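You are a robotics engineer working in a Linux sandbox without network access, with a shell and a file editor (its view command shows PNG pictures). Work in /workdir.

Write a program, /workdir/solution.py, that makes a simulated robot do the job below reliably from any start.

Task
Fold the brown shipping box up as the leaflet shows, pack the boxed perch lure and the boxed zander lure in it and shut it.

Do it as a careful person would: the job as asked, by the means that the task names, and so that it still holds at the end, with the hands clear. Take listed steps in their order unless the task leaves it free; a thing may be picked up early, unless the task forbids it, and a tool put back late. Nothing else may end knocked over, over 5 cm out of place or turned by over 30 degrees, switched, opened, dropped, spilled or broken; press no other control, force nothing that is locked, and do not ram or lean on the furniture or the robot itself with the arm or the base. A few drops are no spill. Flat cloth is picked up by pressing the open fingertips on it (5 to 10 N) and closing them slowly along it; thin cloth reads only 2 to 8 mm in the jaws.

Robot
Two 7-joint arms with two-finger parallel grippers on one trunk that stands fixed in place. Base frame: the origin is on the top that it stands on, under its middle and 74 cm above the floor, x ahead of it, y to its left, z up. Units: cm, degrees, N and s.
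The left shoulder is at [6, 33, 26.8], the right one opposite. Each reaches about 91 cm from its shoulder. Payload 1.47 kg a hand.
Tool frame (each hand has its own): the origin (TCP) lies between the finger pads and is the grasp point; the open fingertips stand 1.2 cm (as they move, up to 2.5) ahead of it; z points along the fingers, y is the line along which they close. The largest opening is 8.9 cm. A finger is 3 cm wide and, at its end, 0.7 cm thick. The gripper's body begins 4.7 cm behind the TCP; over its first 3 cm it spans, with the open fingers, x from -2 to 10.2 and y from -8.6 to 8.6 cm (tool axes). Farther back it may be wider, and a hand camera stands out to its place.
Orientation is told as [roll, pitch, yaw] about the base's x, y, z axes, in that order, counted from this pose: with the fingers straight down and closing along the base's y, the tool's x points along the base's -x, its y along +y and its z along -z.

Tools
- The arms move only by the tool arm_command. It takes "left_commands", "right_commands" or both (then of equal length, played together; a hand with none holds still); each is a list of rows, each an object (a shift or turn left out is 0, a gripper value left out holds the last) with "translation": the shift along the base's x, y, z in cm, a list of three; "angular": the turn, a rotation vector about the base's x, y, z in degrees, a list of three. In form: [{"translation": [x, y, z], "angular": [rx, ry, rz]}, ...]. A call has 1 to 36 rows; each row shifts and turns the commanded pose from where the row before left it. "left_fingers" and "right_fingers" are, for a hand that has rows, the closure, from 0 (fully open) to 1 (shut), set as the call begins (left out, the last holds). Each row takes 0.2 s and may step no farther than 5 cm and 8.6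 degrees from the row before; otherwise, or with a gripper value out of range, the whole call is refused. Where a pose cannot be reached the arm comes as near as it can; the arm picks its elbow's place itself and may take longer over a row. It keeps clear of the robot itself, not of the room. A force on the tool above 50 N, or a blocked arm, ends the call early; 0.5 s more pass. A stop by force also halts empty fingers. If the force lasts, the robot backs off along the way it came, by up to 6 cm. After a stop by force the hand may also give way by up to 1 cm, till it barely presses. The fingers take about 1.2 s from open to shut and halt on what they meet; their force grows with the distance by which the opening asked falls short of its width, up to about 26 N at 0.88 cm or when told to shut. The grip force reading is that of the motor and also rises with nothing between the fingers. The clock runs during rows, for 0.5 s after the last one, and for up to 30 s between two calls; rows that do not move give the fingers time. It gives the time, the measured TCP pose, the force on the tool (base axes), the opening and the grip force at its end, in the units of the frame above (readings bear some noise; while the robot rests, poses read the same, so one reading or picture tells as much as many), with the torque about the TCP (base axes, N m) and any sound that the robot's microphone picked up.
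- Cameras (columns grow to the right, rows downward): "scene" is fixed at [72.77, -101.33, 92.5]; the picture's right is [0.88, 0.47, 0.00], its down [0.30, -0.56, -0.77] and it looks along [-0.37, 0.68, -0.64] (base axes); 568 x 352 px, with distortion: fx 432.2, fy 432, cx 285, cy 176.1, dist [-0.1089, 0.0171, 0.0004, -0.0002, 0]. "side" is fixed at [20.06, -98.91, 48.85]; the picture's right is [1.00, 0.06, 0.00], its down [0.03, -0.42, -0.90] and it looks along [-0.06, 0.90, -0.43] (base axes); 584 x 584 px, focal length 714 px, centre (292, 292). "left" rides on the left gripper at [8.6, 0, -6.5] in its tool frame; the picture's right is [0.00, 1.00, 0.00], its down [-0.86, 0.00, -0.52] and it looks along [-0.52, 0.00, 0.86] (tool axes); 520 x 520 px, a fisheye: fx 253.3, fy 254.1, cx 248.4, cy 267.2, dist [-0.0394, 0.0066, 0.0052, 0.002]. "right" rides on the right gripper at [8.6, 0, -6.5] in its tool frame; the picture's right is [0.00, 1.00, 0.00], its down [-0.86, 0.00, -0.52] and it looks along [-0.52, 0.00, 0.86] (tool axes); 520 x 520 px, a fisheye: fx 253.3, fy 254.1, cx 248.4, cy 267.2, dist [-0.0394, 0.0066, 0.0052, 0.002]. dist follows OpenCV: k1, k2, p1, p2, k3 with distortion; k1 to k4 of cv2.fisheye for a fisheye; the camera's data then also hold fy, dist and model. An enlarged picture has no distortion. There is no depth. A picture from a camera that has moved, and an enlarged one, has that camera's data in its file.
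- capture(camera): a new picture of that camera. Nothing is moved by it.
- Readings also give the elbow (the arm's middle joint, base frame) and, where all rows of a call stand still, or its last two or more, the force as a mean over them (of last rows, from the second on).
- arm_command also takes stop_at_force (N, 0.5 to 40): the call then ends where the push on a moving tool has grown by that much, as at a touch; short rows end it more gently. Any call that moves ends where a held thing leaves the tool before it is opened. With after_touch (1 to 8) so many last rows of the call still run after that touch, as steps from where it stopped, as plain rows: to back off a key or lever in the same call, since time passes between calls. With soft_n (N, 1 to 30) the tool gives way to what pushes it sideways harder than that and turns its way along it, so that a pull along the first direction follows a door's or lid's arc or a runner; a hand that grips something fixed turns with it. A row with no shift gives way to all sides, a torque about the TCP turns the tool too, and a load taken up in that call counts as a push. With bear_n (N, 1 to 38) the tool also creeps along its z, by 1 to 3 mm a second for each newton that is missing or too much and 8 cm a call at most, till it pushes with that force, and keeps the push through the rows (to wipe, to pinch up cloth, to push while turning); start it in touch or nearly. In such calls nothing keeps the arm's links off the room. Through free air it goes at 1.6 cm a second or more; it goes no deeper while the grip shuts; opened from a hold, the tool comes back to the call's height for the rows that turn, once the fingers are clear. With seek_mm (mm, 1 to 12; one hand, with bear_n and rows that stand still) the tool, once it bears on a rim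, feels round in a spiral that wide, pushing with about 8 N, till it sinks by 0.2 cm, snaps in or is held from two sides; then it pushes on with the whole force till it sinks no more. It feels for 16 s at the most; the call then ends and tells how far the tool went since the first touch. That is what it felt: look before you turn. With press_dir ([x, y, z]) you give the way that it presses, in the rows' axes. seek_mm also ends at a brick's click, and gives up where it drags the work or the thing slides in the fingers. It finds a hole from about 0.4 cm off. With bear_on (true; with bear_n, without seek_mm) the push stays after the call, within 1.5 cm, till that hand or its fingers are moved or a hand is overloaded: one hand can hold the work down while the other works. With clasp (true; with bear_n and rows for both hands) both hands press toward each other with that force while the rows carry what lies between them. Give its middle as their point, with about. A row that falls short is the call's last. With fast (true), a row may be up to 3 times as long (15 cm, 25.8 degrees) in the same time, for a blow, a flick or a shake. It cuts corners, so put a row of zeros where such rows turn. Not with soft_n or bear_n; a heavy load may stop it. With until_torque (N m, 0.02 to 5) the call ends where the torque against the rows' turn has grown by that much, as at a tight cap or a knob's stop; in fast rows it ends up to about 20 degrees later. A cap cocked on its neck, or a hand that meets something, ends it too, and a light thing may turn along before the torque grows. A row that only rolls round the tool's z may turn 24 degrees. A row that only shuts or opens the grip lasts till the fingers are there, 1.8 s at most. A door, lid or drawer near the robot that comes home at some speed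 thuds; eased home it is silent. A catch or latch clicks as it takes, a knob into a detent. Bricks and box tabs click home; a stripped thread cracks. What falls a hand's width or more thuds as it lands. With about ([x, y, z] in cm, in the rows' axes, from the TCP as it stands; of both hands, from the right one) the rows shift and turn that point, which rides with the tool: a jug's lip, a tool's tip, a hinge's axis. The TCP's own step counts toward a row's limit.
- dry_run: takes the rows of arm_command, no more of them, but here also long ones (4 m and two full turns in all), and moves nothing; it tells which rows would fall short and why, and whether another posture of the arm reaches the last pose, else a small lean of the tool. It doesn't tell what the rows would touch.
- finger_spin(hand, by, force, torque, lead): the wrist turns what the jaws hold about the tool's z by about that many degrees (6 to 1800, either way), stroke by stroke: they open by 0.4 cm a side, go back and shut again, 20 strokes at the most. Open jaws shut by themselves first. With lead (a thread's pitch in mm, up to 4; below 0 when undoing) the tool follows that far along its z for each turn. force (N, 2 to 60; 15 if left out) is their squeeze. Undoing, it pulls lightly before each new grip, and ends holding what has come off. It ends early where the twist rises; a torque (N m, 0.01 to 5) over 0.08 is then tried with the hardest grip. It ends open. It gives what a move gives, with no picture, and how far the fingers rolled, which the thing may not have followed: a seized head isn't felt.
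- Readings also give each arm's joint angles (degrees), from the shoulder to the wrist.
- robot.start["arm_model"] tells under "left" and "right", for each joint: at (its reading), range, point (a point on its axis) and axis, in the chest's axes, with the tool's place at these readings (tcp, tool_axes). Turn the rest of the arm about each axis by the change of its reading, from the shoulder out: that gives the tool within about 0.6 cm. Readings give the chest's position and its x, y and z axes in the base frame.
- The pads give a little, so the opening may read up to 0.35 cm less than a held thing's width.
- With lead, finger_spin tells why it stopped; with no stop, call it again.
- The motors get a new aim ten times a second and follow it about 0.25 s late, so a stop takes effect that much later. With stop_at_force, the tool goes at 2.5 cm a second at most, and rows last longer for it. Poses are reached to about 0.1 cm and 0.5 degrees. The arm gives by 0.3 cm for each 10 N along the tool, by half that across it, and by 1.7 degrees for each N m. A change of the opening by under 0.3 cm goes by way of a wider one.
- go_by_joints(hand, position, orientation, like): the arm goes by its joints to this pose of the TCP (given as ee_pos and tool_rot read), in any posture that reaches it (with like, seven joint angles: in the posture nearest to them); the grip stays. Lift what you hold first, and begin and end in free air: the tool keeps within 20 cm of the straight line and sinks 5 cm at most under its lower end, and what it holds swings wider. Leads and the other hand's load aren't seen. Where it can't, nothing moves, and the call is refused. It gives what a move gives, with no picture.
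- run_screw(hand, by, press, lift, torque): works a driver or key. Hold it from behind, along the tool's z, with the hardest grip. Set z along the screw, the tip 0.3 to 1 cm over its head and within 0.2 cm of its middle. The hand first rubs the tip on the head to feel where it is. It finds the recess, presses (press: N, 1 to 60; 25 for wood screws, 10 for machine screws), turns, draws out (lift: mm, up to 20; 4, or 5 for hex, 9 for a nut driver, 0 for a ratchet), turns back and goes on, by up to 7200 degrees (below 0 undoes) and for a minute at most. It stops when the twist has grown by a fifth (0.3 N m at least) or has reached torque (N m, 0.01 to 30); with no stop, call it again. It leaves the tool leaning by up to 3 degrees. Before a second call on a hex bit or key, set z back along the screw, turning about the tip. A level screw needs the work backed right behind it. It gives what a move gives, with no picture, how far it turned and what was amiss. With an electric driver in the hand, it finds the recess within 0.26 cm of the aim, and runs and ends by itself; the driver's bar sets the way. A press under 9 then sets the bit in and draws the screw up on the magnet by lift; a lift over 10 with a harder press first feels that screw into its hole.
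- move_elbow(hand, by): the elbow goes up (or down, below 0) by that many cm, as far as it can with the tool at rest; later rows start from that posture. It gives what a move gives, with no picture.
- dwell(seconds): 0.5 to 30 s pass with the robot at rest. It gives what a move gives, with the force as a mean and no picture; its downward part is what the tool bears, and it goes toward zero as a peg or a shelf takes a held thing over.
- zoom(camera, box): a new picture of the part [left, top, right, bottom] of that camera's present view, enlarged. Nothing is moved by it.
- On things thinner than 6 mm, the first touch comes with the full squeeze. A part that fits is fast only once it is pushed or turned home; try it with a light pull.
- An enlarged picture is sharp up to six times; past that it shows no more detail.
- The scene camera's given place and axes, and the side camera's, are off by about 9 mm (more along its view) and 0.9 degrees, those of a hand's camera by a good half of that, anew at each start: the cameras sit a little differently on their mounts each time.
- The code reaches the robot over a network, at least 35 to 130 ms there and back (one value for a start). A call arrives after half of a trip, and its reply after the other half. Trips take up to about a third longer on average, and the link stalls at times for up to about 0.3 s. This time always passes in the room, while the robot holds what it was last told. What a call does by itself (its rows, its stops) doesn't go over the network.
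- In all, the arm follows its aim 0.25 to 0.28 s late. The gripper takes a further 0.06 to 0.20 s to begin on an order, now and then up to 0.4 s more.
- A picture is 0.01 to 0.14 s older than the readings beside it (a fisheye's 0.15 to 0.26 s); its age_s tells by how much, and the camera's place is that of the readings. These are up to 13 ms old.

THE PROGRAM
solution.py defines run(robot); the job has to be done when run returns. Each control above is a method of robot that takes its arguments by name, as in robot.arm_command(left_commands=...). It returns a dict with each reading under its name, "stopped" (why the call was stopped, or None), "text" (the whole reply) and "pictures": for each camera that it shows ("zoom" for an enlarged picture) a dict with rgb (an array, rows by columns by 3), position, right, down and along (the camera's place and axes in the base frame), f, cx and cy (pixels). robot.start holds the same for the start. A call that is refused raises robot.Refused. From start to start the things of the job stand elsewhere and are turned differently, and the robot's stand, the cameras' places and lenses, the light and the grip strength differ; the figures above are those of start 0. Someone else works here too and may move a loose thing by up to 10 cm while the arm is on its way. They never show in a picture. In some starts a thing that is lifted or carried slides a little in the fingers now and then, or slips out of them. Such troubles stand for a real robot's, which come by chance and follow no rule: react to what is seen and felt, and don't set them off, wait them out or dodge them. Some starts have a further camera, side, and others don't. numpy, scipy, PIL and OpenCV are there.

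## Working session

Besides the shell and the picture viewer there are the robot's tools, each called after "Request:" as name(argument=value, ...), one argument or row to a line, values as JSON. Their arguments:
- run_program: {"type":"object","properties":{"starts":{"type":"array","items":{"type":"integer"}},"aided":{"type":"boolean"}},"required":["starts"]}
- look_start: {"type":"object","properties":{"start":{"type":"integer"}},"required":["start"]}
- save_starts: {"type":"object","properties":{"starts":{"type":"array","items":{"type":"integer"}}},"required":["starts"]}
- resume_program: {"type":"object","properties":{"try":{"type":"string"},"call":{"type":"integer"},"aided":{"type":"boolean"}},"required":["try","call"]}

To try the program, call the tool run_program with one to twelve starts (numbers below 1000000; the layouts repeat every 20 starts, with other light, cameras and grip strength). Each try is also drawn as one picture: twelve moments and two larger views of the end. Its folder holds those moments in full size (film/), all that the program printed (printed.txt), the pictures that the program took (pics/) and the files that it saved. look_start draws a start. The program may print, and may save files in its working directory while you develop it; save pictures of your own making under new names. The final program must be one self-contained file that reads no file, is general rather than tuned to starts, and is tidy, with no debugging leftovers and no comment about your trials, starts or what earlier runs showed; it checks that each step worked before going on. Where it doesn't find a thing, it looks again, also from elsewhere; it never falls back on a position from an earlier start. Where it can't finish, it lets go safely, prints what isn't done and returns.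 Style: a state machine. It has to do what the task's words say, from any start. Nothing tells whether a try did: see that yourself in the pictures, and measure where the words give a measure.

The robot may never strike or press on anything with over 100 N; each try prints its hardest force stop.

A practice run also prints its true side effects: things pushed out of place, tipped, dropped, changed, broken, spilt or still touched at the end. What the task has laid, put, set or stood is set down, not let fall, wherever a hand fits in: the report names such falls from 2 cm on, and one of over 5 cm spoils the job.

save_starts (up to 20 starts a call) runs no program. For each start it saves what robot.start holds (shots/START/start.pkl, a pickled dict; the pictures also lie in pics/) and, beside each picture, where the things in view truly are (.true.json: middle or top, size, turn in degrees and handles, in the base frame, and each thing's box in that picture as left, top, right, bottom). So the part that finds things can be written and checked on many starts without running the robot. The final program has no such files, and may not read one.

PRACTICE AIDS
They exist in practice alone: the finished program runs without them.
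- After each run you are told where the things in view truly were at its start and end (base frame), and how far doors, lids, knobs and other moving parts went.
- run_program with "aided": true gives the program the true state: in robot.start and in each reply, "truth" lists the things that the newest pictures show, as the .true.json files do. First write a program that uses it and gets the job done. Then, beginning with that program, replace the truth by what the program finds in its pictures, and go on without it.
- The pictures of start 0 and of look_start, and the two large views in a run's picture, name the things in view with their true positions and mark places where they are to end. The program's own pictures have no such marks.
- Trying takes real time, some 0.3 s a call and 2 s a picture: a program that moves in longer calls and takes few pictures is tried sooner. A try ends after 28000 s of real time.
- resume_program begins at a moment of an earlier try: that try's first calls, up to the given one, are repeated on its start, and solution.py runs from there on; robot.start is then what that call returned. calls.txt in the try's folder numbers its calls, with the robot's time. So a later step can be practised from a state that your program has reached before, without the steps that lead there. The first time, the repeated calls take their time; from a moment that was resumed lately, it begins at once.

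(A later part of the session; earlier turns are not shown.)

```bash
cd /workdir/dev; wc -l src/*.py; cat src/i*.py
```

```text
   151 src/a_geometry.py
   259 src/b_arm.py
   101 src/c_room.py
   123 src/d_things.py
   338 src/e_sight.py
    59 src/f_survey.py
   357 src/g_recipes.py
   315 src/h_planner.py
   409 src/i_job.py
  2112 total
# ---------------------------------------------------------------- the job

class Crew(Rehearsal):
    """Plays a recipe with the robot's hands."""

    def __init__(self, job, plan, thing):
        super().__init__(thing)
        self.job, self.hands = job, job.hands
        self.hand = dict(zip((WORKER, HELPER), plan.hands))
        self.asked = None

    def begin(self, *poses, **openings):
        self.move({role: [pose] for role, pose in zip(self.hand, poses)}, step=1.5)

    def move(self, ways, opening=None, **options):
        self.asked = next(iter(ways.values()))[-1]
        return self.hands.move({self.hand[role]: self.thing.pose @ np.array(way) for role, way in ways.items()},
                               opening={self.hand[role]: width for role, width in (opening or {}).items()}, **options)

    def hold(self, pose, force):
        super().hold(pose, force)
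        self.job.confirm(self.thing, self.hand[WORKER])

    def land(self, role, pose, force):
        self.move({role: [backed(pose, -0.6)]}, step=0.15, stop_at_force=2)
        self.bear(role, force, rest=7, bear_on=True)
        if self.hands.force(self.hand[role])[2] < force / 2:
            raise Setback('the finger found nothing to bear on')

    def bear(self, role, force, **options):
        hand = self.hand[role]
        self.hands.move({hand: [self.hands.aim[hand]]}, bear_n=force, press_dir=[0, 0, -1], **options)

    def pinch(self, pose, thinnest, thickest):
        """Card gives way slowly, so jaws that stand too wide are given time."""
        super().pinch(pose, thinnest, thickest)
        for _ in range(8):
            if self.hands.opening(self.hand[WORKER]) > thickest:
                self.wait(1.5)
        if not thinnest < self.hands.opening(self.hand[WORKER]) < thickest:
            raise Setback('the jaws did not close on what they should')

    def let_up(self, pose):
        self.bear(HELPER, 5, rest=4)
        super().let_up(pose)

    def wait(self, seconds):
        self.hands.wait(seconds)

    def push(self, direction):
        return self.hands.force(self.hand[WORKER]) @ self.thing.pose[:3, :3] @ direction

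    def shortfall(self):
        return position(np.linalg.inv(self.thing.pose) @ self.hands.aim[self.hand[WORKER]]) - position(self.asked)


TABLE = Thing('table', BOARD, np.zeros(3))
SURVEY = [((33, 19, 29), (1, 0, 0), 0), ((30, 15, 29), (-0.9, -0.44, 0), -28)]


class Job:
    """The state machine: each state is a method that returns the next one."""

    def __init__(self, robot):
        self.hands = Hands(robot)
        self.room = Room(self.hands)
        self.eyes = Eyes(self.hands)
        self.planner = Planner(self.hands, self.room)
        self.stages, self.step, self.plan = stages(), None, None
        self.box, self.board, self.arrived = None, None, False
        self.lures, self.packed = {}, set()
        self.seen, self.carrier, self.grip, self.spot, self.postures = False, None, None, None, {}
        self.tries, self.looks, self.searches = Counter(), 0, 0

    def run(self):
        state = self.survey
        while state:
            try:
                self.room.enter(self.box)
                state = state()
            except Setback as setback:
                print(f'Setback: {setback}.')
                self.planner.shunned += [(hand, self.postures[hand]) for hand in setback.hands]
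                self.room.walls -= 2 * isinstance(setback, Bump)
                state = self.recover
            except Stuck as reason:
                print(f'Cannot go on: {reason}.')
                state = self.finish

    def count(self, what, limit):
        self.tries[what] += 1
        if self.tries[what] > limit:
            raise Stuck(f'too many tries to {what}')

    def is_done(self, step):
        if step.lure:
            return step.lure in self.packed
        return step.sound in self.hands.heard and all(low <= self.box.angles.get(panel, 0) <= high
                                                      for panel, (low, high) in step.limits.items())

    def left_to_do(self):
        stages = [[step for step in stage if not (self.box and self.is_done(step))] for stage in self.stages]
        return [stage for stage in stages if stage]

    # ------------------------------------------------------------ states

    def survey(self):
        """Looks the table over with both hands and finds the blank, the board, the leaflet and the table's edge."""
        self.count('survey the table', 3)
        pictures = []
        for point, out, lean in SURVEY:
            left, right = (finger(vec(*point) * (1, side, 1), unit(vec(*out) * (1, side, 1)), lean) for side in (1, -1))
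            self.approach(self.planner.cast([partial(stand_by, pose=left, helper=right)], TABLE, ['left']))
            pictures += self.eyes.look()
        box = self.eyes.calibrate(pictures)
        board = box and self.eyes.best(self.eyes.search(Thing('box', BOARD), pictures, ~box.footprint(1)), pictures, 0)
        if not board:
            raise Setback('the blank and the board were not both found')
        self.box, self.board = box, board
        for name in ('perch', 'zander'):
            guess = Thing(name, CARD, board.place, BOARD_TOP)
            self.lures[name] = self.eyes.find(guess, pictures) or guess
        chart(self.room, self.eyes, pictures, self.box, self.board)
        self.planner.lay_grid(self.box.place[2])
        return self.choose

    def choose(self):
        """Picks the next step that can be done with the box where it is."""
        stages = self.left_to_do()
        if not stages:
            return self.finish
        self.step = stages[0][0]
        if self.carrier:
            self.plan = self.carrying(self.step.recipes, self.box) if self.grip == GRIPS[0] else None
            return self.put if self.plan else self.set_aside
        if self.step.lure and not self.seen:
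            return self.find_lure
        if self.step.lure and self.planner.straight_pick(self.step, self.lures[self.step.lure], self.box):
            return self.pick
        for needed in (0.4 if self.arrived else ROOMY, 0):
            options = [(self.planner.plan(step, self.box, needed), step) for step in stages[0]]
            self.plan, self.step = max(options, key=lambda option: option[0].score if option[0] else -np.inf)
            if self.plan:
                self.arrived = False
                return self.pick if self.step.lure else self.fold
            relocation = self.planner.relocation(stages, self.box, ROOMY * bool(needed))
            if relocation:
                return partial(self.relocate, *relocation)
        raise Stuck('there is no place for the box where the arms can do the next step')

    def relocate(self, plan, place, last):
        self.count('move the box', 30)
        self.step = None
        plan.recipe(self.prepare(plan, self.box))
        self.box.place, self.arrived = place, last
        return self.examine

    def fold(self):
        self.count(self.step.name, 7)
        self.plan.recipe(self.prepare(self.plan, self.box))
        self.box.angles.update(self.step.leaves)
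        return self.examine

    def examine(self):
        """Finds the box again and measures the panels of the step just tried."""
        pictures = self.eyes.look()
        box, states = self.eyes.find(self.box, pictures), self.step and self.step.states
        if box is None and states:
            box = self.eyes.find(self.eyes.measure(self.box, pictures, states)[0], pictures)
        if box is None:
            return self.look_again
        self.box = box
        if states:
            self.box, lead = self.eyes.measure(box, pictures, states)
            if self.looks < 2 and lead < (3 if self.is_done(self.step) else 8):
                self.box = box
                return self.look_again
            self.report(self.step)
        self.step, self.looks = None, 0
        return self.choose

    def look_again(self):
        self.looks += 1
        if self.looks > 8:
            raise Stuck('the box is nowhere to be seen')
        self.view(self.box)
        return self.examine

    def find_lure(self):
        """Looks where the lure was last and, in between, in the box, on the board and all over the table."""
        lure = self.lures[self.step.lure]
        self.count(f'find the {lure.name} lure', 45)
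        grid = block((8, 32, 56), range(-60, 61, 24), [0])
        grid = sorted(grid[on_map(self.room.off_table, grid) < 3], key=lambda place: length((place - lure.place)[:2]))
        places = [lure.place, self.box.place, *grid[:2], self.board.place, *grid[2:]]
        guess = lure.changed(places[self.searches // 2 % len(places)]) if self.searches % 2 else lure
        self.searches += 1
        return partial(self.check_lure, guess) if self.view(guess) else self.find_lure

    def check_lure(self, guess=None):
        """Tells whether the lure lies in the box and, if it does not, how it can be picked up."""
        pictures, last = self.eyes.look(), replace(self.lures[self.step.lure], behind=self.box)
        lure = last if last.share_inside() > 0.95 and self.eyes.mottled(last, pictures) else self.eyes.find(last, pictures)
        if lure is None and guess:
            lure = self.eyes.best(self.eyes.search_card(last.changed(guess.place), pictures), pictures)
        if lure is None:
            return self.find_lure
        lure.level = BOARD_TOP if BOARD.covers(0, apply(np.linalg.inv(self.board.pose), position(lure.pose)[None]))[0] else 0.35
        self.lures[lure.name] = lure
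        inside = lure.share_inside() > 0.95
        self.room.low = signed_distance(self.board.footprint() | lure.footprint(1) & ~inside)
        if inside:
            self.packed.add(lure.name)
            self.report(self.step)
            self.searches = 0
            return self.choose
        picks = {hand: self.planner.cast(either_way(pick_case, grip=GRIPS[0]), lure, [hand], ROOMY) for hand in SIDE}
        self.step.hands, self.seen = [hand for hand in SIDE if picks[hand]] or SIDE, True
        return self.choose

    def pick(self):
        """Picks the lure up, if need be with a grip that serves only to bring it into better reach."""
        self.count(self.step.name, 10)
        lure = self.lures[self.step.lure]
        lure.behind = self.box
        plan, self.spot = self.planner.straight_pick(self.step, lure, self.box), None
        if plan is None:
            plan, self.spot = self.planner.awkward_pick(self.step, lure, self.box)
        if plan is None:
            self.planner.failed += [(self.step.name, self.box.place, 9)] * 2
            return self.choose
        crew = self.prepare(plan, lure)
        self.carrier, self.grip = plan.hands[0], plan.recipe.keywords['grip']
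        plan.recipe(crew)
        return self.choose

    def put(self):
        """Looks how far the lure has slid in the fingers, and sets it down in the box."""
        crew = self.prepare(self.plan, self.box)
        held = self.held()
        seen = self.eyes.fit(held, self.eyes.look(self.carrier), reaches=(2.5, 1.5, 0.7, 0.4))
        slid = (position(seen.pose) - position(held.pose)) @ self.box.pose[:3, 0]
        if abs(slid) > 2.8:
            return self.set_aside
        self.plan.recipe(crew, slid=np.clip(slid, -1.2, 1.2))
        self.let_go()
        return self.check_lure

    def set_aside(self, anywhere=False):
        """Sets the lure down on the table, at a spot from where it can go straight into the box."""
        lure = self.lures[self.step.lure]
        for spot in filter(None, [self.spot, *self.planner.free_spots(lure, self.box)[:150:2], lure]):
            plan = self.carrying(either_way(put_case, grip=self.grip), spot)
            if plan and (anywhere or spot is lure or self.planner.straight_pick(self.step, spot, self.box)):
                self.approach(plan)
                plan.recipe(Crew(self, plan, spot))
                self.let_go()
                return self.check_lure
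        raise Stuck(f'there is no place to set the {lure.name} lure down')

    def recover(self):
        """Lifts the hands, notes whether a lure is still held and looks at the box anew."""
        self.count('recover', 30)
        self.hands.wait(0.5)
        if self.carrier and abs(self.hands.opening(self.carrier) - CASE[1]) > 0.4:
            self.let_go()
        self.seen = False
        self.withdraw()
        return self.examine if self.box else self.survey

    def finish(self):
        try:
            if self.carrier:
                self.step = self.left_to_do()[0][0]
                self.set_aside(anywhere=True)
            self.withdraw()
        except (Setback, Stuck) as setback:
            print(f'The hands could not be cleared: {setback}.')
        left = [step.name for stage in self.left_to_do() for step in stage]
        print(f'Not done: {"; ".join(left)}.' if left else 'The box is folded, packed and shut.')

    # ------------------------------------------------------------ what the states share

    def report(self, step):
        print(f'{"Done" if self.is_done(step) else "Not done yet"}: {step.name}.')
        if self.is_done(step):
            self.planner.shunned.clear()
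        else:
            self.planner.failed.append((step.name, self.box.place, 4))

    def carrying(self, recipes, thing):
        return self.planner.cast(recipes, thing, [self.carrier], loaded={self.carrier: [self.hands.joints(self.carrier)]})

    def held(self):
        """The lure where it would be if it sat in the fingers as gripped."""
        pose = self.hands.pose(self.carrier) @ np.linalg.inv(case_grip(1, self.grip))
        yaw = math.degrees(math.atan2(pose[1, 0], pose[0, 0]))
        return Thing(self.left_to_do()[0][0].lure, CARD, vec(*pose[:2, 3], yaw), pose[2, 3])

    def let_go(self):
        """Notes that the lure has left the hand, under which it is to be looked for."""
        lure = self.held()
        self.lures[lure.name] = replace(lure, level=0.35)
        self.carrier, self.seen, self.searches = None, False, 0

    def withdraw(self):
        """Lifts the hands, last the one that holds the box down."""
        for hand in sorted(SIDE, key=lambda hand: self.hands.force(hand)[2]):
            pose = self.hands.aim[hand] = self.hands.pose(hand)
            if hand != self.carrier and 0.15 < self.hands.opening(hand) < CASE[1] + 0.4:
                self.hands.open({hand: self.hands.opening(hand) + 2})
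            for _ in range(8 * (pose[2, 3] < 16)):
                with suppress(OutOfReach):
                    self.hands.move({hand: [shift((17 - pose[2, 3]) * Z) @ pose]}, step=1.2)
                    break

    def view(self, thing):
        """Brings a hand's camera over a thing, each time from another side; tells whether it could."""
        self.tries['views'] += 1
        workers = [hand for hand in SIDE if hand != self.carrier]
        for offsets, turned in itertools.product(((2, -5), (9, -13)), (0, 45, -45, 90)):
            outs = [turn(Z, 70 * self.tries['views'] + turned + side)[:3, 0] for side in (0, 180)]
            recipes = [partial(stand_by, pose=finger(offset * out + 20 * Z, out)) for offset in offsets for out in outs]
            plan = self.planner.cast(recipes, thing, workers, 0.5)
            if plan:
                self.approach(plan)
                return True
        return False

    def confirm(self, thing, *cameras):
        """Takes a last look before a thing is touched."""
        pictures = self.eyes.look(*cameras)
        if cameras and self.eyes.quality(thing, pictures)[1] < 30:
            return
        found = self.eyes.find(thing, pictures)
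        if found is None or length((found.place - thing.place)[:2]) > 20:
            raise Setback(f'the {thing.name} is not to be seen')
        change = wrap(found.place - thing.place)
        distance = length(change * (1, 1, 0.3))
        thing.place = thing.place + change * (0.6 if distance < 0.6 else 1)
        if distance > 2:
            raise Setback(f'the {thing.name} has moved')

    def prepare(self, plan, thing):
        """Brings the hands to where a plan begins, checks that it can be played and gives the crew to play it."""
        self.approach(plan)
        self.hands.check_reach(dict(zip(plan.hands, plan.ways)))
        self.confirm(thing)
        return Crew(self, plan, thing)

    def approach(self, plan):
        """Takes both hands to where a plan begins, one after the other, parking them first if they are in each other's way."""
        if plan is None:
            raise Setback('the arms cannot reach there')
        self.postures = dict(zip(plan.hands, plan.joints))
        widths = {hand: width for hand, width in zip(plan.hands, plan.openings) if hand != self.carrier}
        balked = [hand for hand, _ in self.planner.shunned[-1:]]
        goals = sorted(zip(plan.hands, plan.joints, plan.poses), key=lambda goal: goal[0] in balked)
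        parks = [(hand, joints, None) for hand in SIDE if hand != self.carrier for joints in self.planner.parking(hand)[::2]]
        detours = [[]] + [[park] for park in parks] + [[a, b] for a, b in itertools.permutations(parks, 2) if a[0] != b[0]]
        way = cache(lambda hand, *joints: self.way(hand, *np.array(joints)))
        for detour, order in itertools.product(detours, (goals, goals[::-1])):
            at, legs = {hand: self.hands.joints(hand) for hand in SIDE}, []
            for n, (hand, joints, pose) in enumerate(detour + order):
                if np.abs(joints - at[hand]).max() < 1.5:
                    continue
                if n <= len(detour) and mutual_room(arm_balls(hand, joints), arm_balls(OTHER[hand], at[OTHER[hand]]), False) < 0:
                    break
                waypoints = way(hand, *map(tuple, (at[hand], joints, at[OTHER[hand]])))
                if waypoints is None:
                    break
                legs.append((hand, waypoints, pose))
                at[hand] = joints
            else:
                self.hands.open({hand: min(width, self.hands.opening(hand)) for hand, width in widths.items()})
                for leg in legs:
                    travel(self.hands, *leg)
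                return self.hands.open(widths)
        raise NoWay(plan.hands)

    def way(self, hand, start, goal, other_joints):
        """Joint waypoints for an arm, or None. A lure is carried as low as can be."""
        for ceiling in (15, 20, 26) if hand == self.carrier else ():
            waypoints = route(start, goal, partial(self.clearance, hand, other_joints, ceiling), partial(levelled, hand, ceiling - 2))
            if waypoints:
                return waypoints
        return route(start, goal, partial(self.clearance, hand, other_joints, None))

    def clearance(self, hand, other_joints, ceiling, joints):
        """How clear an arm on its way is of the room, the table, the other arm and the box.

        Under a `ceiling` the hand also has to stay level and over the table.
        """
        room, balls = self.planner.arm_room(hand, joints)
        tool = tool_pose(hand, joints)
        small = jaw_balls(tool, self.hands.opening(hand))
        if hand == self.carrier:
            small = np.concatenate([small, apply(tool @ np.linalg.inv(case_grip(1, self.grip)), block((-6, -2, 2, 6), (-1, 1), [1]))], -2)
        low = np.concatenate([balls[..., WRIST_AND_HAND, :], small], -2)
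        gaps = np.minimum(low[..., 2] - 3.5, self.room.to_box(low) - 2) - np.r_[RADIUS[WRIST_AND_HAND], [2] * small.shape[-2]]
        rooms = [room, gaps.min(-1), self.room.distance(small).min(-1) - 2,
                 mutual_room(balls, arm_balls(OTHER[hand], other_joints), False) - 1.5]
        if ceiling:
            rooms += [ceiling - tool[..., 2, 3], 20 * (-0.93 - tool[..., 2, 2] - self.grip[1] / 250), -3 - on_map(self.room.off_table, position(tool))]
        return np.stack(rooms, -1)


def run(robot):
    Job(robot).run()
```

```bash
cd /workdir/dev; cat src/g*.py
```

```text
# ---------------------------------------------------------------- how each step is done
# A recipe tells a crew its poses in the axes of the thing worked on. It is rehearsed first and then played.

WORKER, HELPER = 'worker', 'helper'
WALL = 6.1
GRIP_DEPTH = 1.4
DRAG_SHARE = 0.7

# Grips on a lure's case: (cm off its middle, slant along it). Only the first lets the fingers pass between the back ears.
GRIPS = [(0, 0), (0, -18), (-4.5, 0), (-4.5, -18), (0, 15), (4.5, 0), (-4.5, -30)]


def backed(pose, distance=12):
    return pose @ shift(-distance * Z)


def beside(hinge, out, tilt=0):
    """Poses of an upright finger with a corner of its tip `r` out from a hinge and `z` above the table."""
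    return lambda r, z, lean=0, corner=-1: finger(hinge + r * out + z * Z, out, lean, corner, tilt)


def on_panel(angle, reach):
    """Where the underside of a folded panel is, `reach` from its hinge: (out, up)."""
    c, s = cos_sin(angle)
    return reach * c + 0.15 * s, 0.15 + reach * s - 0.15 * c


def holding(x, y, camera, lean=np.zeros(3)):
    """A finger that holds the card down at (x, y); `lean` is a level vector as long as the hand's angle from upright."""
    point = vec(x, y, 0.3)
    return turn(np.cross(Z, unit(lean)), length(lean), point) @ finger(point, camera)


def lift_by_edge(crew, at, out, width, start, end, preload, tighten):
    """Presses a fingertip against a panel's edge and takes it up along its arc, from `start` to `end` degrees."""
    r, rise = width * vec(*cos_sin(max(start, 0)))
    crew.lower(WORKER, at(r + 0.8, 0.6))
    crew.work(at(r + 0.8, -0.9), step=0.1, stop_at_force=2)
    level = -0.9 + crew.shortfall()[2] + max(rise - 1.5, 0)
    r -= 0.2
    for _ in range(5):
        crew.work(at(r, level - 0.03), step=0.2, rest=2)
        missing = preload - crew.push(out)
        if missing < 1.5:
            break
        r -= np.clip(missing / 25, 0.1, 0.5)
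    radius, first = math.hypot(r, rise), math.atan2(rise, r)
    angles = np.degrees(first + np.r_[0.21:2.6:0.21, 2.85:radius:0.33] / radius)
    arc = [on_panel(angle, radius - np.interp(angle, (0, 56, 85), (0, tighten, 0))) for angle in [*angles[angles < end - 1], end]]
    crew.work(*[at(r, level - rise + z) for r, z in arc])


def crease(crew, panel, hinge, out, width, top, force, holder, tilt):
    """Raises a panel and bends it on to `top` degrees; the card springs back by some two fifths of that."""
    at, start, reach = beside(hinge, out, tilt), crew.angle(panel), 0.7 * width
    crew.begin(at(width + 1.5, 10), backed(holder))
    crew.hold(holder, force)
    if start < 38:
        # The fingertip ends wedged on the cut edge, and has to let go before it can push the panel's face.
        lift_by_edge(crew, at, out, width, start, 85, preload=12, tighten=0.3)
        crew.work(at(1, width + 1.3), at(width + 0.6, width + 1.3), step=0.8)
    crew.lower(WORKER, at(width + 0.6, 0.45 * width))
    arc = [at(*on_panel(angle, reach), 8 * (angle - 90) / (top - 90)) for angle in np.linspace(90, top, 8)]
    crew.work(at(0.6 * width, 0.45 * width), at(0.25 * width, reach), *arc, step=0.6)
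    crew.wait(4)
    crew.work(*arc[-2::-1], at(1, reach), at(2.5, 5), at(2.5, 9), at(-1, 13), step=1.5)
    crew.let_up(holder)


def fold_ear(crew, u, v, holder, spin):
    """Sweeps an ear inward, then sets its side upright again."""
    def side(r, z):
        return beside(9.4 * u * X, u * X)(r, z) @ turn(Z, spin)

    def at(x, y, z=0.7):
        return finger(vec(u * x, v * (y + 0.63), z), u * X, tilt=-22 * u * v) @ turn(Z, spin)

    def behind(angle):
        along, inward = on_panel(angle, 4.3)
        return at(9.55 - inward - PAD, 6.3 + along)

    crew.begin(at(16.5, 9.5, 9), backed(holder))
    crew.hold(holder, 22)
    crew.lower(WORKER, at(16.5, 9.5))
    crew.work(at(12, 10.2), at(10, 10.4), at(8.2, 9.9), at(6.8, 8.6), *map(behind, np.linspace(90, 154, 7)), step=1)
    crew.wait(4)
    crew.work(*map(behind, np.linspace(140, 80, 5)), at(4.5, 8.5, 9), side(2.5, 10), side(2.5, 4), step=1.4)
    crew.work(side(-0.3, 4), step=1, rest=6)
    crew.work(side(2, 4), side(3, 12), step=1.5)
    crew.let_up(holder)


def roll_front(crew, u, holder):
    """Raises the front wall and rolls the inner wall over the ears; let go, the strip springs half way out again."""
    at = beside(vec(u, -6.65, 0), -Y)

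    def rolling(angle):
        reach, lean = (np.interp(angle, (0, 45, 90, 120, 150), values) for values in ((4, 3.2, 4.2, 5, 5.75), (0, 0, 30, 27, 13)))
        c, s = cos_sin(angle)
        gap = 0.15 + PAD * abs(cos_sin(lean + angle - 90)[1])
        return at(-0.7 - reach * s + gap * c, 6.25 + reach * c + gap * s, lean, corner=0)

    crew.begin(at(14.3, 10), backed(holder))
    crew.hold(holder, 34)
    lift_by_edge(crew, at, -Y, 12.8, crew.angle('front wall'), 55, preload=11, tighten=0.25)
    crew.work(at(6.3, 9.8), at(4.5, 9.5), at(3, 10), at(0.1, 10), step=0.6, rest=2)
    crew.work(*map(rolling, np.linspace(0, 150, 21)), step=0.5, angle=4)
    crew.wait(4)
    crew.work(*map(rolling, (135, 120, 105, 90)), at(-1, 13, 10, corner=0), step=1)
    crew.let_up(holder)


def lock_front(crew, u, way, holder):
    """Takes the curled strip between the jaws, stands it up, squeezes it and presses the tabs into their slots."""
    def astride(r, z, lean):
        tip = vec(u, -6.65 - r, z)
        return turn(X, lean, tip) @ finger(tip + 2.25 * Y, way * X, opening=4.5)

    def at(z):
        return finger(vec(u, -6.3, z), way * X)

    r = 2 + WALL * cos_sin(crew.angle('front wall'))[0]
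    crew.begin(astride(r, 11, 42), backed(holder), opening=4.5)
    crew.hold(holder, 22)
    crew.lower(WORKER, astride(r, 4.3, 42))
    crew.work(astride(0.3, 4.3, 42), astride(0.3, 3.6, 28), astride(0.3, 1.5, 0), step=0.4, angle=3)
    crew.work(at(0.7), step=0.3, rest=2)
    crew.pinch(at(0.7), 0.6, 1.3)
    crew.let_up(holder)
    # Opened under load, the pads draw the inner wall down, so that its tabs dip into the slots.
    crew.work(at(0), step=0.15, rest=2)
    crew.work(at(0), opening=3, rest=4)
    crew.work(at(8))
    crew.work(at(7), opening=0, rest=3)
    crew.work(at(5.8), step=0.15, rest=3)
    crew.work(at(13))


def raise_back(crew, u, holder):
    """Takes the lid by a wing and swings it up with the back wall; the wing pivots a little between the pads."""
    start = max(crew.angle('back wall'), 0)

    def at(angle, back=0):
        pinch = apply(turn(X, angle, vec(0, 6.65, 0.15)), vec((8.97 * u, 18.9, 3.3)))[0]
        return backed(finger(pinch, -Y, 0.75 * angle - 20), back - 1.8)

    crew.begin(at(start, 11), backed(holder), opening=2.6)
    crew.hold(holder, 22)
    crew.lower(WORKER, at(start))
    crew.pinch(at(start), 0.1, 0.8)
    crew.work(*map(at, np.linspace(start, 88, 22)))
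    crew.wait(4)
    crew.work(*map(at, np.linspace(88, 52, 8)))
    crew.work(at(52), opening=2.6, rest=3)
    crew.work(at(52, 12))
    crew.let_up(holder)


def shut_lid(crew, tilt):
    """One hand backs the front wall while the other brings the lid over; the first then tucks the flap in and presses."""
    def front(y, z, lean):
        return finger(vec(0, y, z), -Y, lean, corner=-1, tilt=-0.4 * tilt, opening=3)

    def under(wall, lid, lean, reach=3.8):
        y, z = WALL * vec(*cos_sin(wall)) + on_panel(wall + lid, reach)
        return finger(vec(0, 6.65 + y, z), Y, lean, corner=-1, tilt=tilt)

    def over(lid):
        return under(90, lid, max(28 - 0.4 * lid, 0))

    def on_flap(lid, flap, reach, gap=0):
        y, z = 12.25 * vec(*cos_sin(90 + lid)) + on_panel(90 + lid + flap, reach)
        return front(6.65 + y - gap, WALL + z, 5)

    low, flap = min(crew.angle('back wall'), 45) - 11, crew.angle('flap')
    crew.begin(shift(vec(0, 3, 10)) @ under(low, 0, 42, 14), front(-8.5, 12, 25), opening=0, helper_opening=3)
    crew.lower(HELPER, front(-8, 4.8, 25))
    crew.move({HELPER: [front(-6.85, 4.8, 25)]}, step=0.5)
    crew.work(under(low, 0, 42, 14), under(low + 2, 0, 42, 10.5), step=1.5)
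    crew.work(under(45, 0, 42, 10.5), under(55, 0, 42, 9.5), under(65, 0, 42, 7), under(75, 1, 38, 4.5),
              under(83, 2, 33), under(90, 3, 28), step=0.8, rest=2)
    crew.work(*map(over, np.linspace(6, 60, 17)), step=0.3, rest=8)
    crew.move({HELPER: [front(-10, 5.5, 22), front(-10, 11, 12), on_flap(60, flap - 15, 4.2, 1), on_flap(60, flap, 4.2)]},
              step=1.5, angle=5, rest=2)
    tuck = [(60, 88, 4.1), (60, 98, 3.9), (60, 110, 3.7), (63, 110, 3.5), (66, 109, 3.3), (70, 106, 3), (73, 103, 2.7)]
    crew.move({WORKER: [over(lid) for lid, _, _ in tuck] + [over(77)], HELPER: [on_flap(*each) for each in tuck]}, step=0.2, rest=2)
    crew.move({HELPER: [front(-6.6, 7.6, 8), front(-6.6, 12.5, 8), front(-4.4, 12.5, 8)]}, step=1)
    crew.move({HELPER: [front(-4.4, 9, 8)]}, step=0.4, rest=2)
    crew.work(shift(vec(0, 2, 6)) @ over(77), shift(vec(0, 4, 10)) @ over(77), step=1)
    crew.move({HELPER: [front(-4.4, 6.3, 8)]}, step=0.2)
    crew.wait(4)
    crew.move({HELPER: [front(-4.4, 7.3, 8)]}, step=0.2)
    crew.move({HELPER: [front(-6, 16, 8)]}, step=1.5)


def case_grip(way, grip):
    """The pose of a hand that grips across a case, with the camera one `way` along it."""
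    offset, slant = grip
    return finger(vec(way * offset, 0, CASE[2] - GRIP_DEPTH + abs(slant) / 55), way * X, slant, opening=CASE[1])


def pick_case(crew, way, grip):
    pose = case_grip(way, grip)
    crew.begin(shift(9 * Z) @ pose, opening=6.8)
    crew.lower(WORKER, pose)
    crew.pinch(pose, CASE[1] - 0.6, CASE[1] + 0.6)
    crew.work(shift(6 * Z) @ pose, step=1)


def put_case(crew, way, edge=CASE[1] / 2, lean=0, grip=GRIPS[0], slid=0):
    """Sets a case down on its back edge, the hand leaning clear of the front wall or of the case before it."""
    def at(y, z, lean=lean):
        return shift(vec(-slid, y, z)) @ turn(X, -lean) @ shift(-CASE[1] / 2 * Y) @ case_grip(way, grip)

    ahead = 0.4 * (edge > 3)
    crew.begin(at(edge - ahead, 9, 0))
    crew.work(at(edge - ahead, 7.5), angle=4)
    crew.lower(WORKER, at(edge - ahead, 4))
    crew.work(at(edge - ahead, 1.4), at(edge, 0.9), at(edge, -0.5), step=0.15, stop_at_force=2)
    down = shift(crew.shortfall()) @ at(edge, -0.5)
    crew.work(down, opening=CASE[1] + 0.8, rest=4)
    crew.work(backed(down, 3), step=0.5)
    crew.work(backed(down, 8), at(edge, 14, 0))


def either_way(recipe, **details):
    return [partial(recipe, way=way, **details) for way in (1, -1)]


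def slide_box(crew, grip, way):
    """Takes the box by a raised wall and slides it over the table through the poses of `way`."""
    crew.begin(backed(grip, 9), opening=3.6)
    crew.lower(WORKER, grip)
    crew.pinch(grip, 0.1, 1.3)
    crew.work(*way @ grip, step=1.6, angle=6, rest=2)
    crew.work(way[-1] @ grip, opening=3.6, rest=3)
    crew.work(way[-1] @ backed(grip, 11))


def drag_blank(crew, press, offset):
    """Draws the flat blank along under a fingertip, which gains on it as it goes."""
    end = shift(offset / DRAG_SHARE) @ press
    crew.begin(backed(press))
    crew.lower(WORKER, backed(press, 0.9))
    crew.land(WORKER, press, 8)
    crew.stands_on(end)
    crew.work(end, step=0.6, bear_n=8)
    crew.work(backed(end, 16))


def stand_by(crew, pose, helper=None):
    crew.begin(*[pose, helper][:1 + (helper is not None)], opening=WIDEST, helper_opening=WIDEST)


@dataclass
class Step:
    """A step, the recipes that can do it and the angles that it should leave.

    It is done when the angles are within `limits` and its `sound` was heard; `states` are the angles that a try may leave.
    """
    name: str
    recipes: list
    leaves: dict = field(default_factory=dict)
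    limits: dict = field(default_factory=dict)
    states: list = ()
    sound: str = ''
    lure: str = None
    hands: tuple = tuple(SIDE)


def swept(panel, low=0, step=5):
    return [{panel: angle} for angle in range(low, 111, step)]


def sideways_creases(u, y, **details):
    """Ways to crease a panel at the box's side, with the hands leaning apart or alike to suit where the arms come from."""
    ways = [(holding(-5 * u, y, -u * X, -10 * u * X), 0)]
    for v in (1, -1):
        ways += [(holding(-2.5 * u, y, -v * Y, 14 * v * Y), 15 * u * v), (holding(-4.2 * u, y, -v * Y, -14 * v * Y), 15 * u * v),
                 (holding(-4.2 * u, y, -v * Y, 14 * v * Y), 0)]
    return [partial(crease, out=u * X, holder=holder, tilt=tilt, **details) for holder, tilt in ways]


def side_step(side, u):
    panel = f'{side} side'
    recipes = sideways_creases(u, 0, panel=panel, hinge=9.4 * u * X, width=WALL, top=158, force=22)
    return Step(f'raise the {panel}', recipes, {panel: 88, **{f'{side} {end} ear': -24 for end in ALONG}}, {panel: (78, 110)}, swept(panel))


def ear_step(side, end):
    panel, u, v = f'{side} {end} ear', ACROSS[side], ALONG[end]
    ways = [(holding(-5 * u, 0, -u * X, -10 * u * X), 0), (holding(-5.3 * u, -1.3 * v, -u * X, vec(-2 * u, 12 * v, 0)), 0),
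            (holding(-3 * u, -10.5 * v, v * Y), 180), (holding(3 * u, -10.5 * v, -v * Y, -14 * v * Y), 180)]
    recipes = [partial(fold_ear, u=u, v=v, holder=holder, spin=spin) for holder, spin in ways]
    return Step(f'fold the {panel} in', recipes, {panel: 87}, {panel: (75, 110)}, swept(panel, -30))


def strip(wall, curl):
    return {'front wall': wall, 'wall top': curl, 'inner wall': curl}


LOCKED = {'front wall': 90, 'wall top': 82, 'inner wall': 98}
STRIP_STATES = [LOCKED, strip(88, 75), *(strip(wall, curl) for wall in range(0, 78, 7) for curl in range(0, 61, 12))]


def roll_step():
    recipes = [partial(roll_front, u=u, holder=holder) for u in (1, -1)
               for holder in (holding(-1.5 * u, 3.2, Y, vec(-8 * u, 12, 0)), holding(-u, 4, -u * X, 20 * Y))]
    return Step('roll the front wall over', recipes, strip(45, 50), {'inner wall': (30, 125)}, STRIP_STATES)


def lock_step():
    recipes = [partial(lock_front, u=2.5 * u, way=way, holder=holder) for u in (1, -1) for way in (1, -1)
               for holder in (holding(-u, 4.6, -u * X, 22 * Y), holding(-3 * u, 3, Y, vec(-6 * u, 10, 0)))]
    return Step('lock the front wall', recipes, LOCKED, {'front wall': (80, 100), 'inner wall': (80, 125)}, STRIP_STATES, 'click')


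def wing_step(side, u):
    panel = f'{side} wing'
    recipes = sideways_creases(u, 20, panel=panel, hinge=vec(8.97 * u, 20.85, 0), width=5.28, top=162, force=26)
    return Step(f'crease the {panel}', recipes, {panel: 92}, {panel: (80, 115)}, swept(panel))


def flap_step():
    recipes = [partial(crease, panel='flap', hinge=vec(-2 * u, 25.05, 0), out=Y, width=5.25, top=138, force=30, holder=holder, tilt=0)
               for u in (1, -1) for holder in (holding(0.5 * u, 16.5, u * X, -18 * Y), holding(0, 16.5, -Y, -22 * Y))]
    return Step('crease the flap', recipes, {'flap': 77}, {'flap': (60, 115)}, swept('flap'))


def back_step():
    recipes = [partial(raise_back, u=u, holder=holder) for u in (1, -1)
               for holder in (holding(-3 * u, -2, -Y, vec(-6 * u, -6, 0)), holding(-3 * u, -2.3, Y, -12 * Y))]
    return Step('raise the back wall', recipes, {'back wall': 39}, {'back wall': (28, 110)}, swept('back wall', step=3))


def pack_step(lure, edge, lean):
    return Step(f'pack the {lure} lure', either_way(put_case, edge=edge, lean=lean), lure=lure)


def shut_step():
    leaves = {'back wall': 89, 'lid': 91, 'flap': 88}
    states = [{'back wall': wall, 'lid': lid, 'flap': 80} for wall in range(34, 95, 5) for lid in range(0, 85, 6)]
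    return Step('shut the lid', [partial(shut_lid, tilt=tilt) for tilt in (0, 20, -20)], leaves,
                {'lid': (84, 100), 'back wall': (80, 98)}, [leaves, *states])


def stages():
    """The job's stages in their order; the steps within a stage may come in any order."""
    return [[side_step(side, u) for side, u in ACROSS.items()],
            [ear_step(side, end) for side in ACROSS for end in ALONG],
            [roll_step()],
            [lock_step()],
            [*(wing_step(side, u) for side, u in ACROSS.items()), flap_step()],
            [back_step()],
            [pack_step('perch', 0.2, 20)],
            [pack_step('zander', 5.5, 15)],
            [shut_step()]]
```

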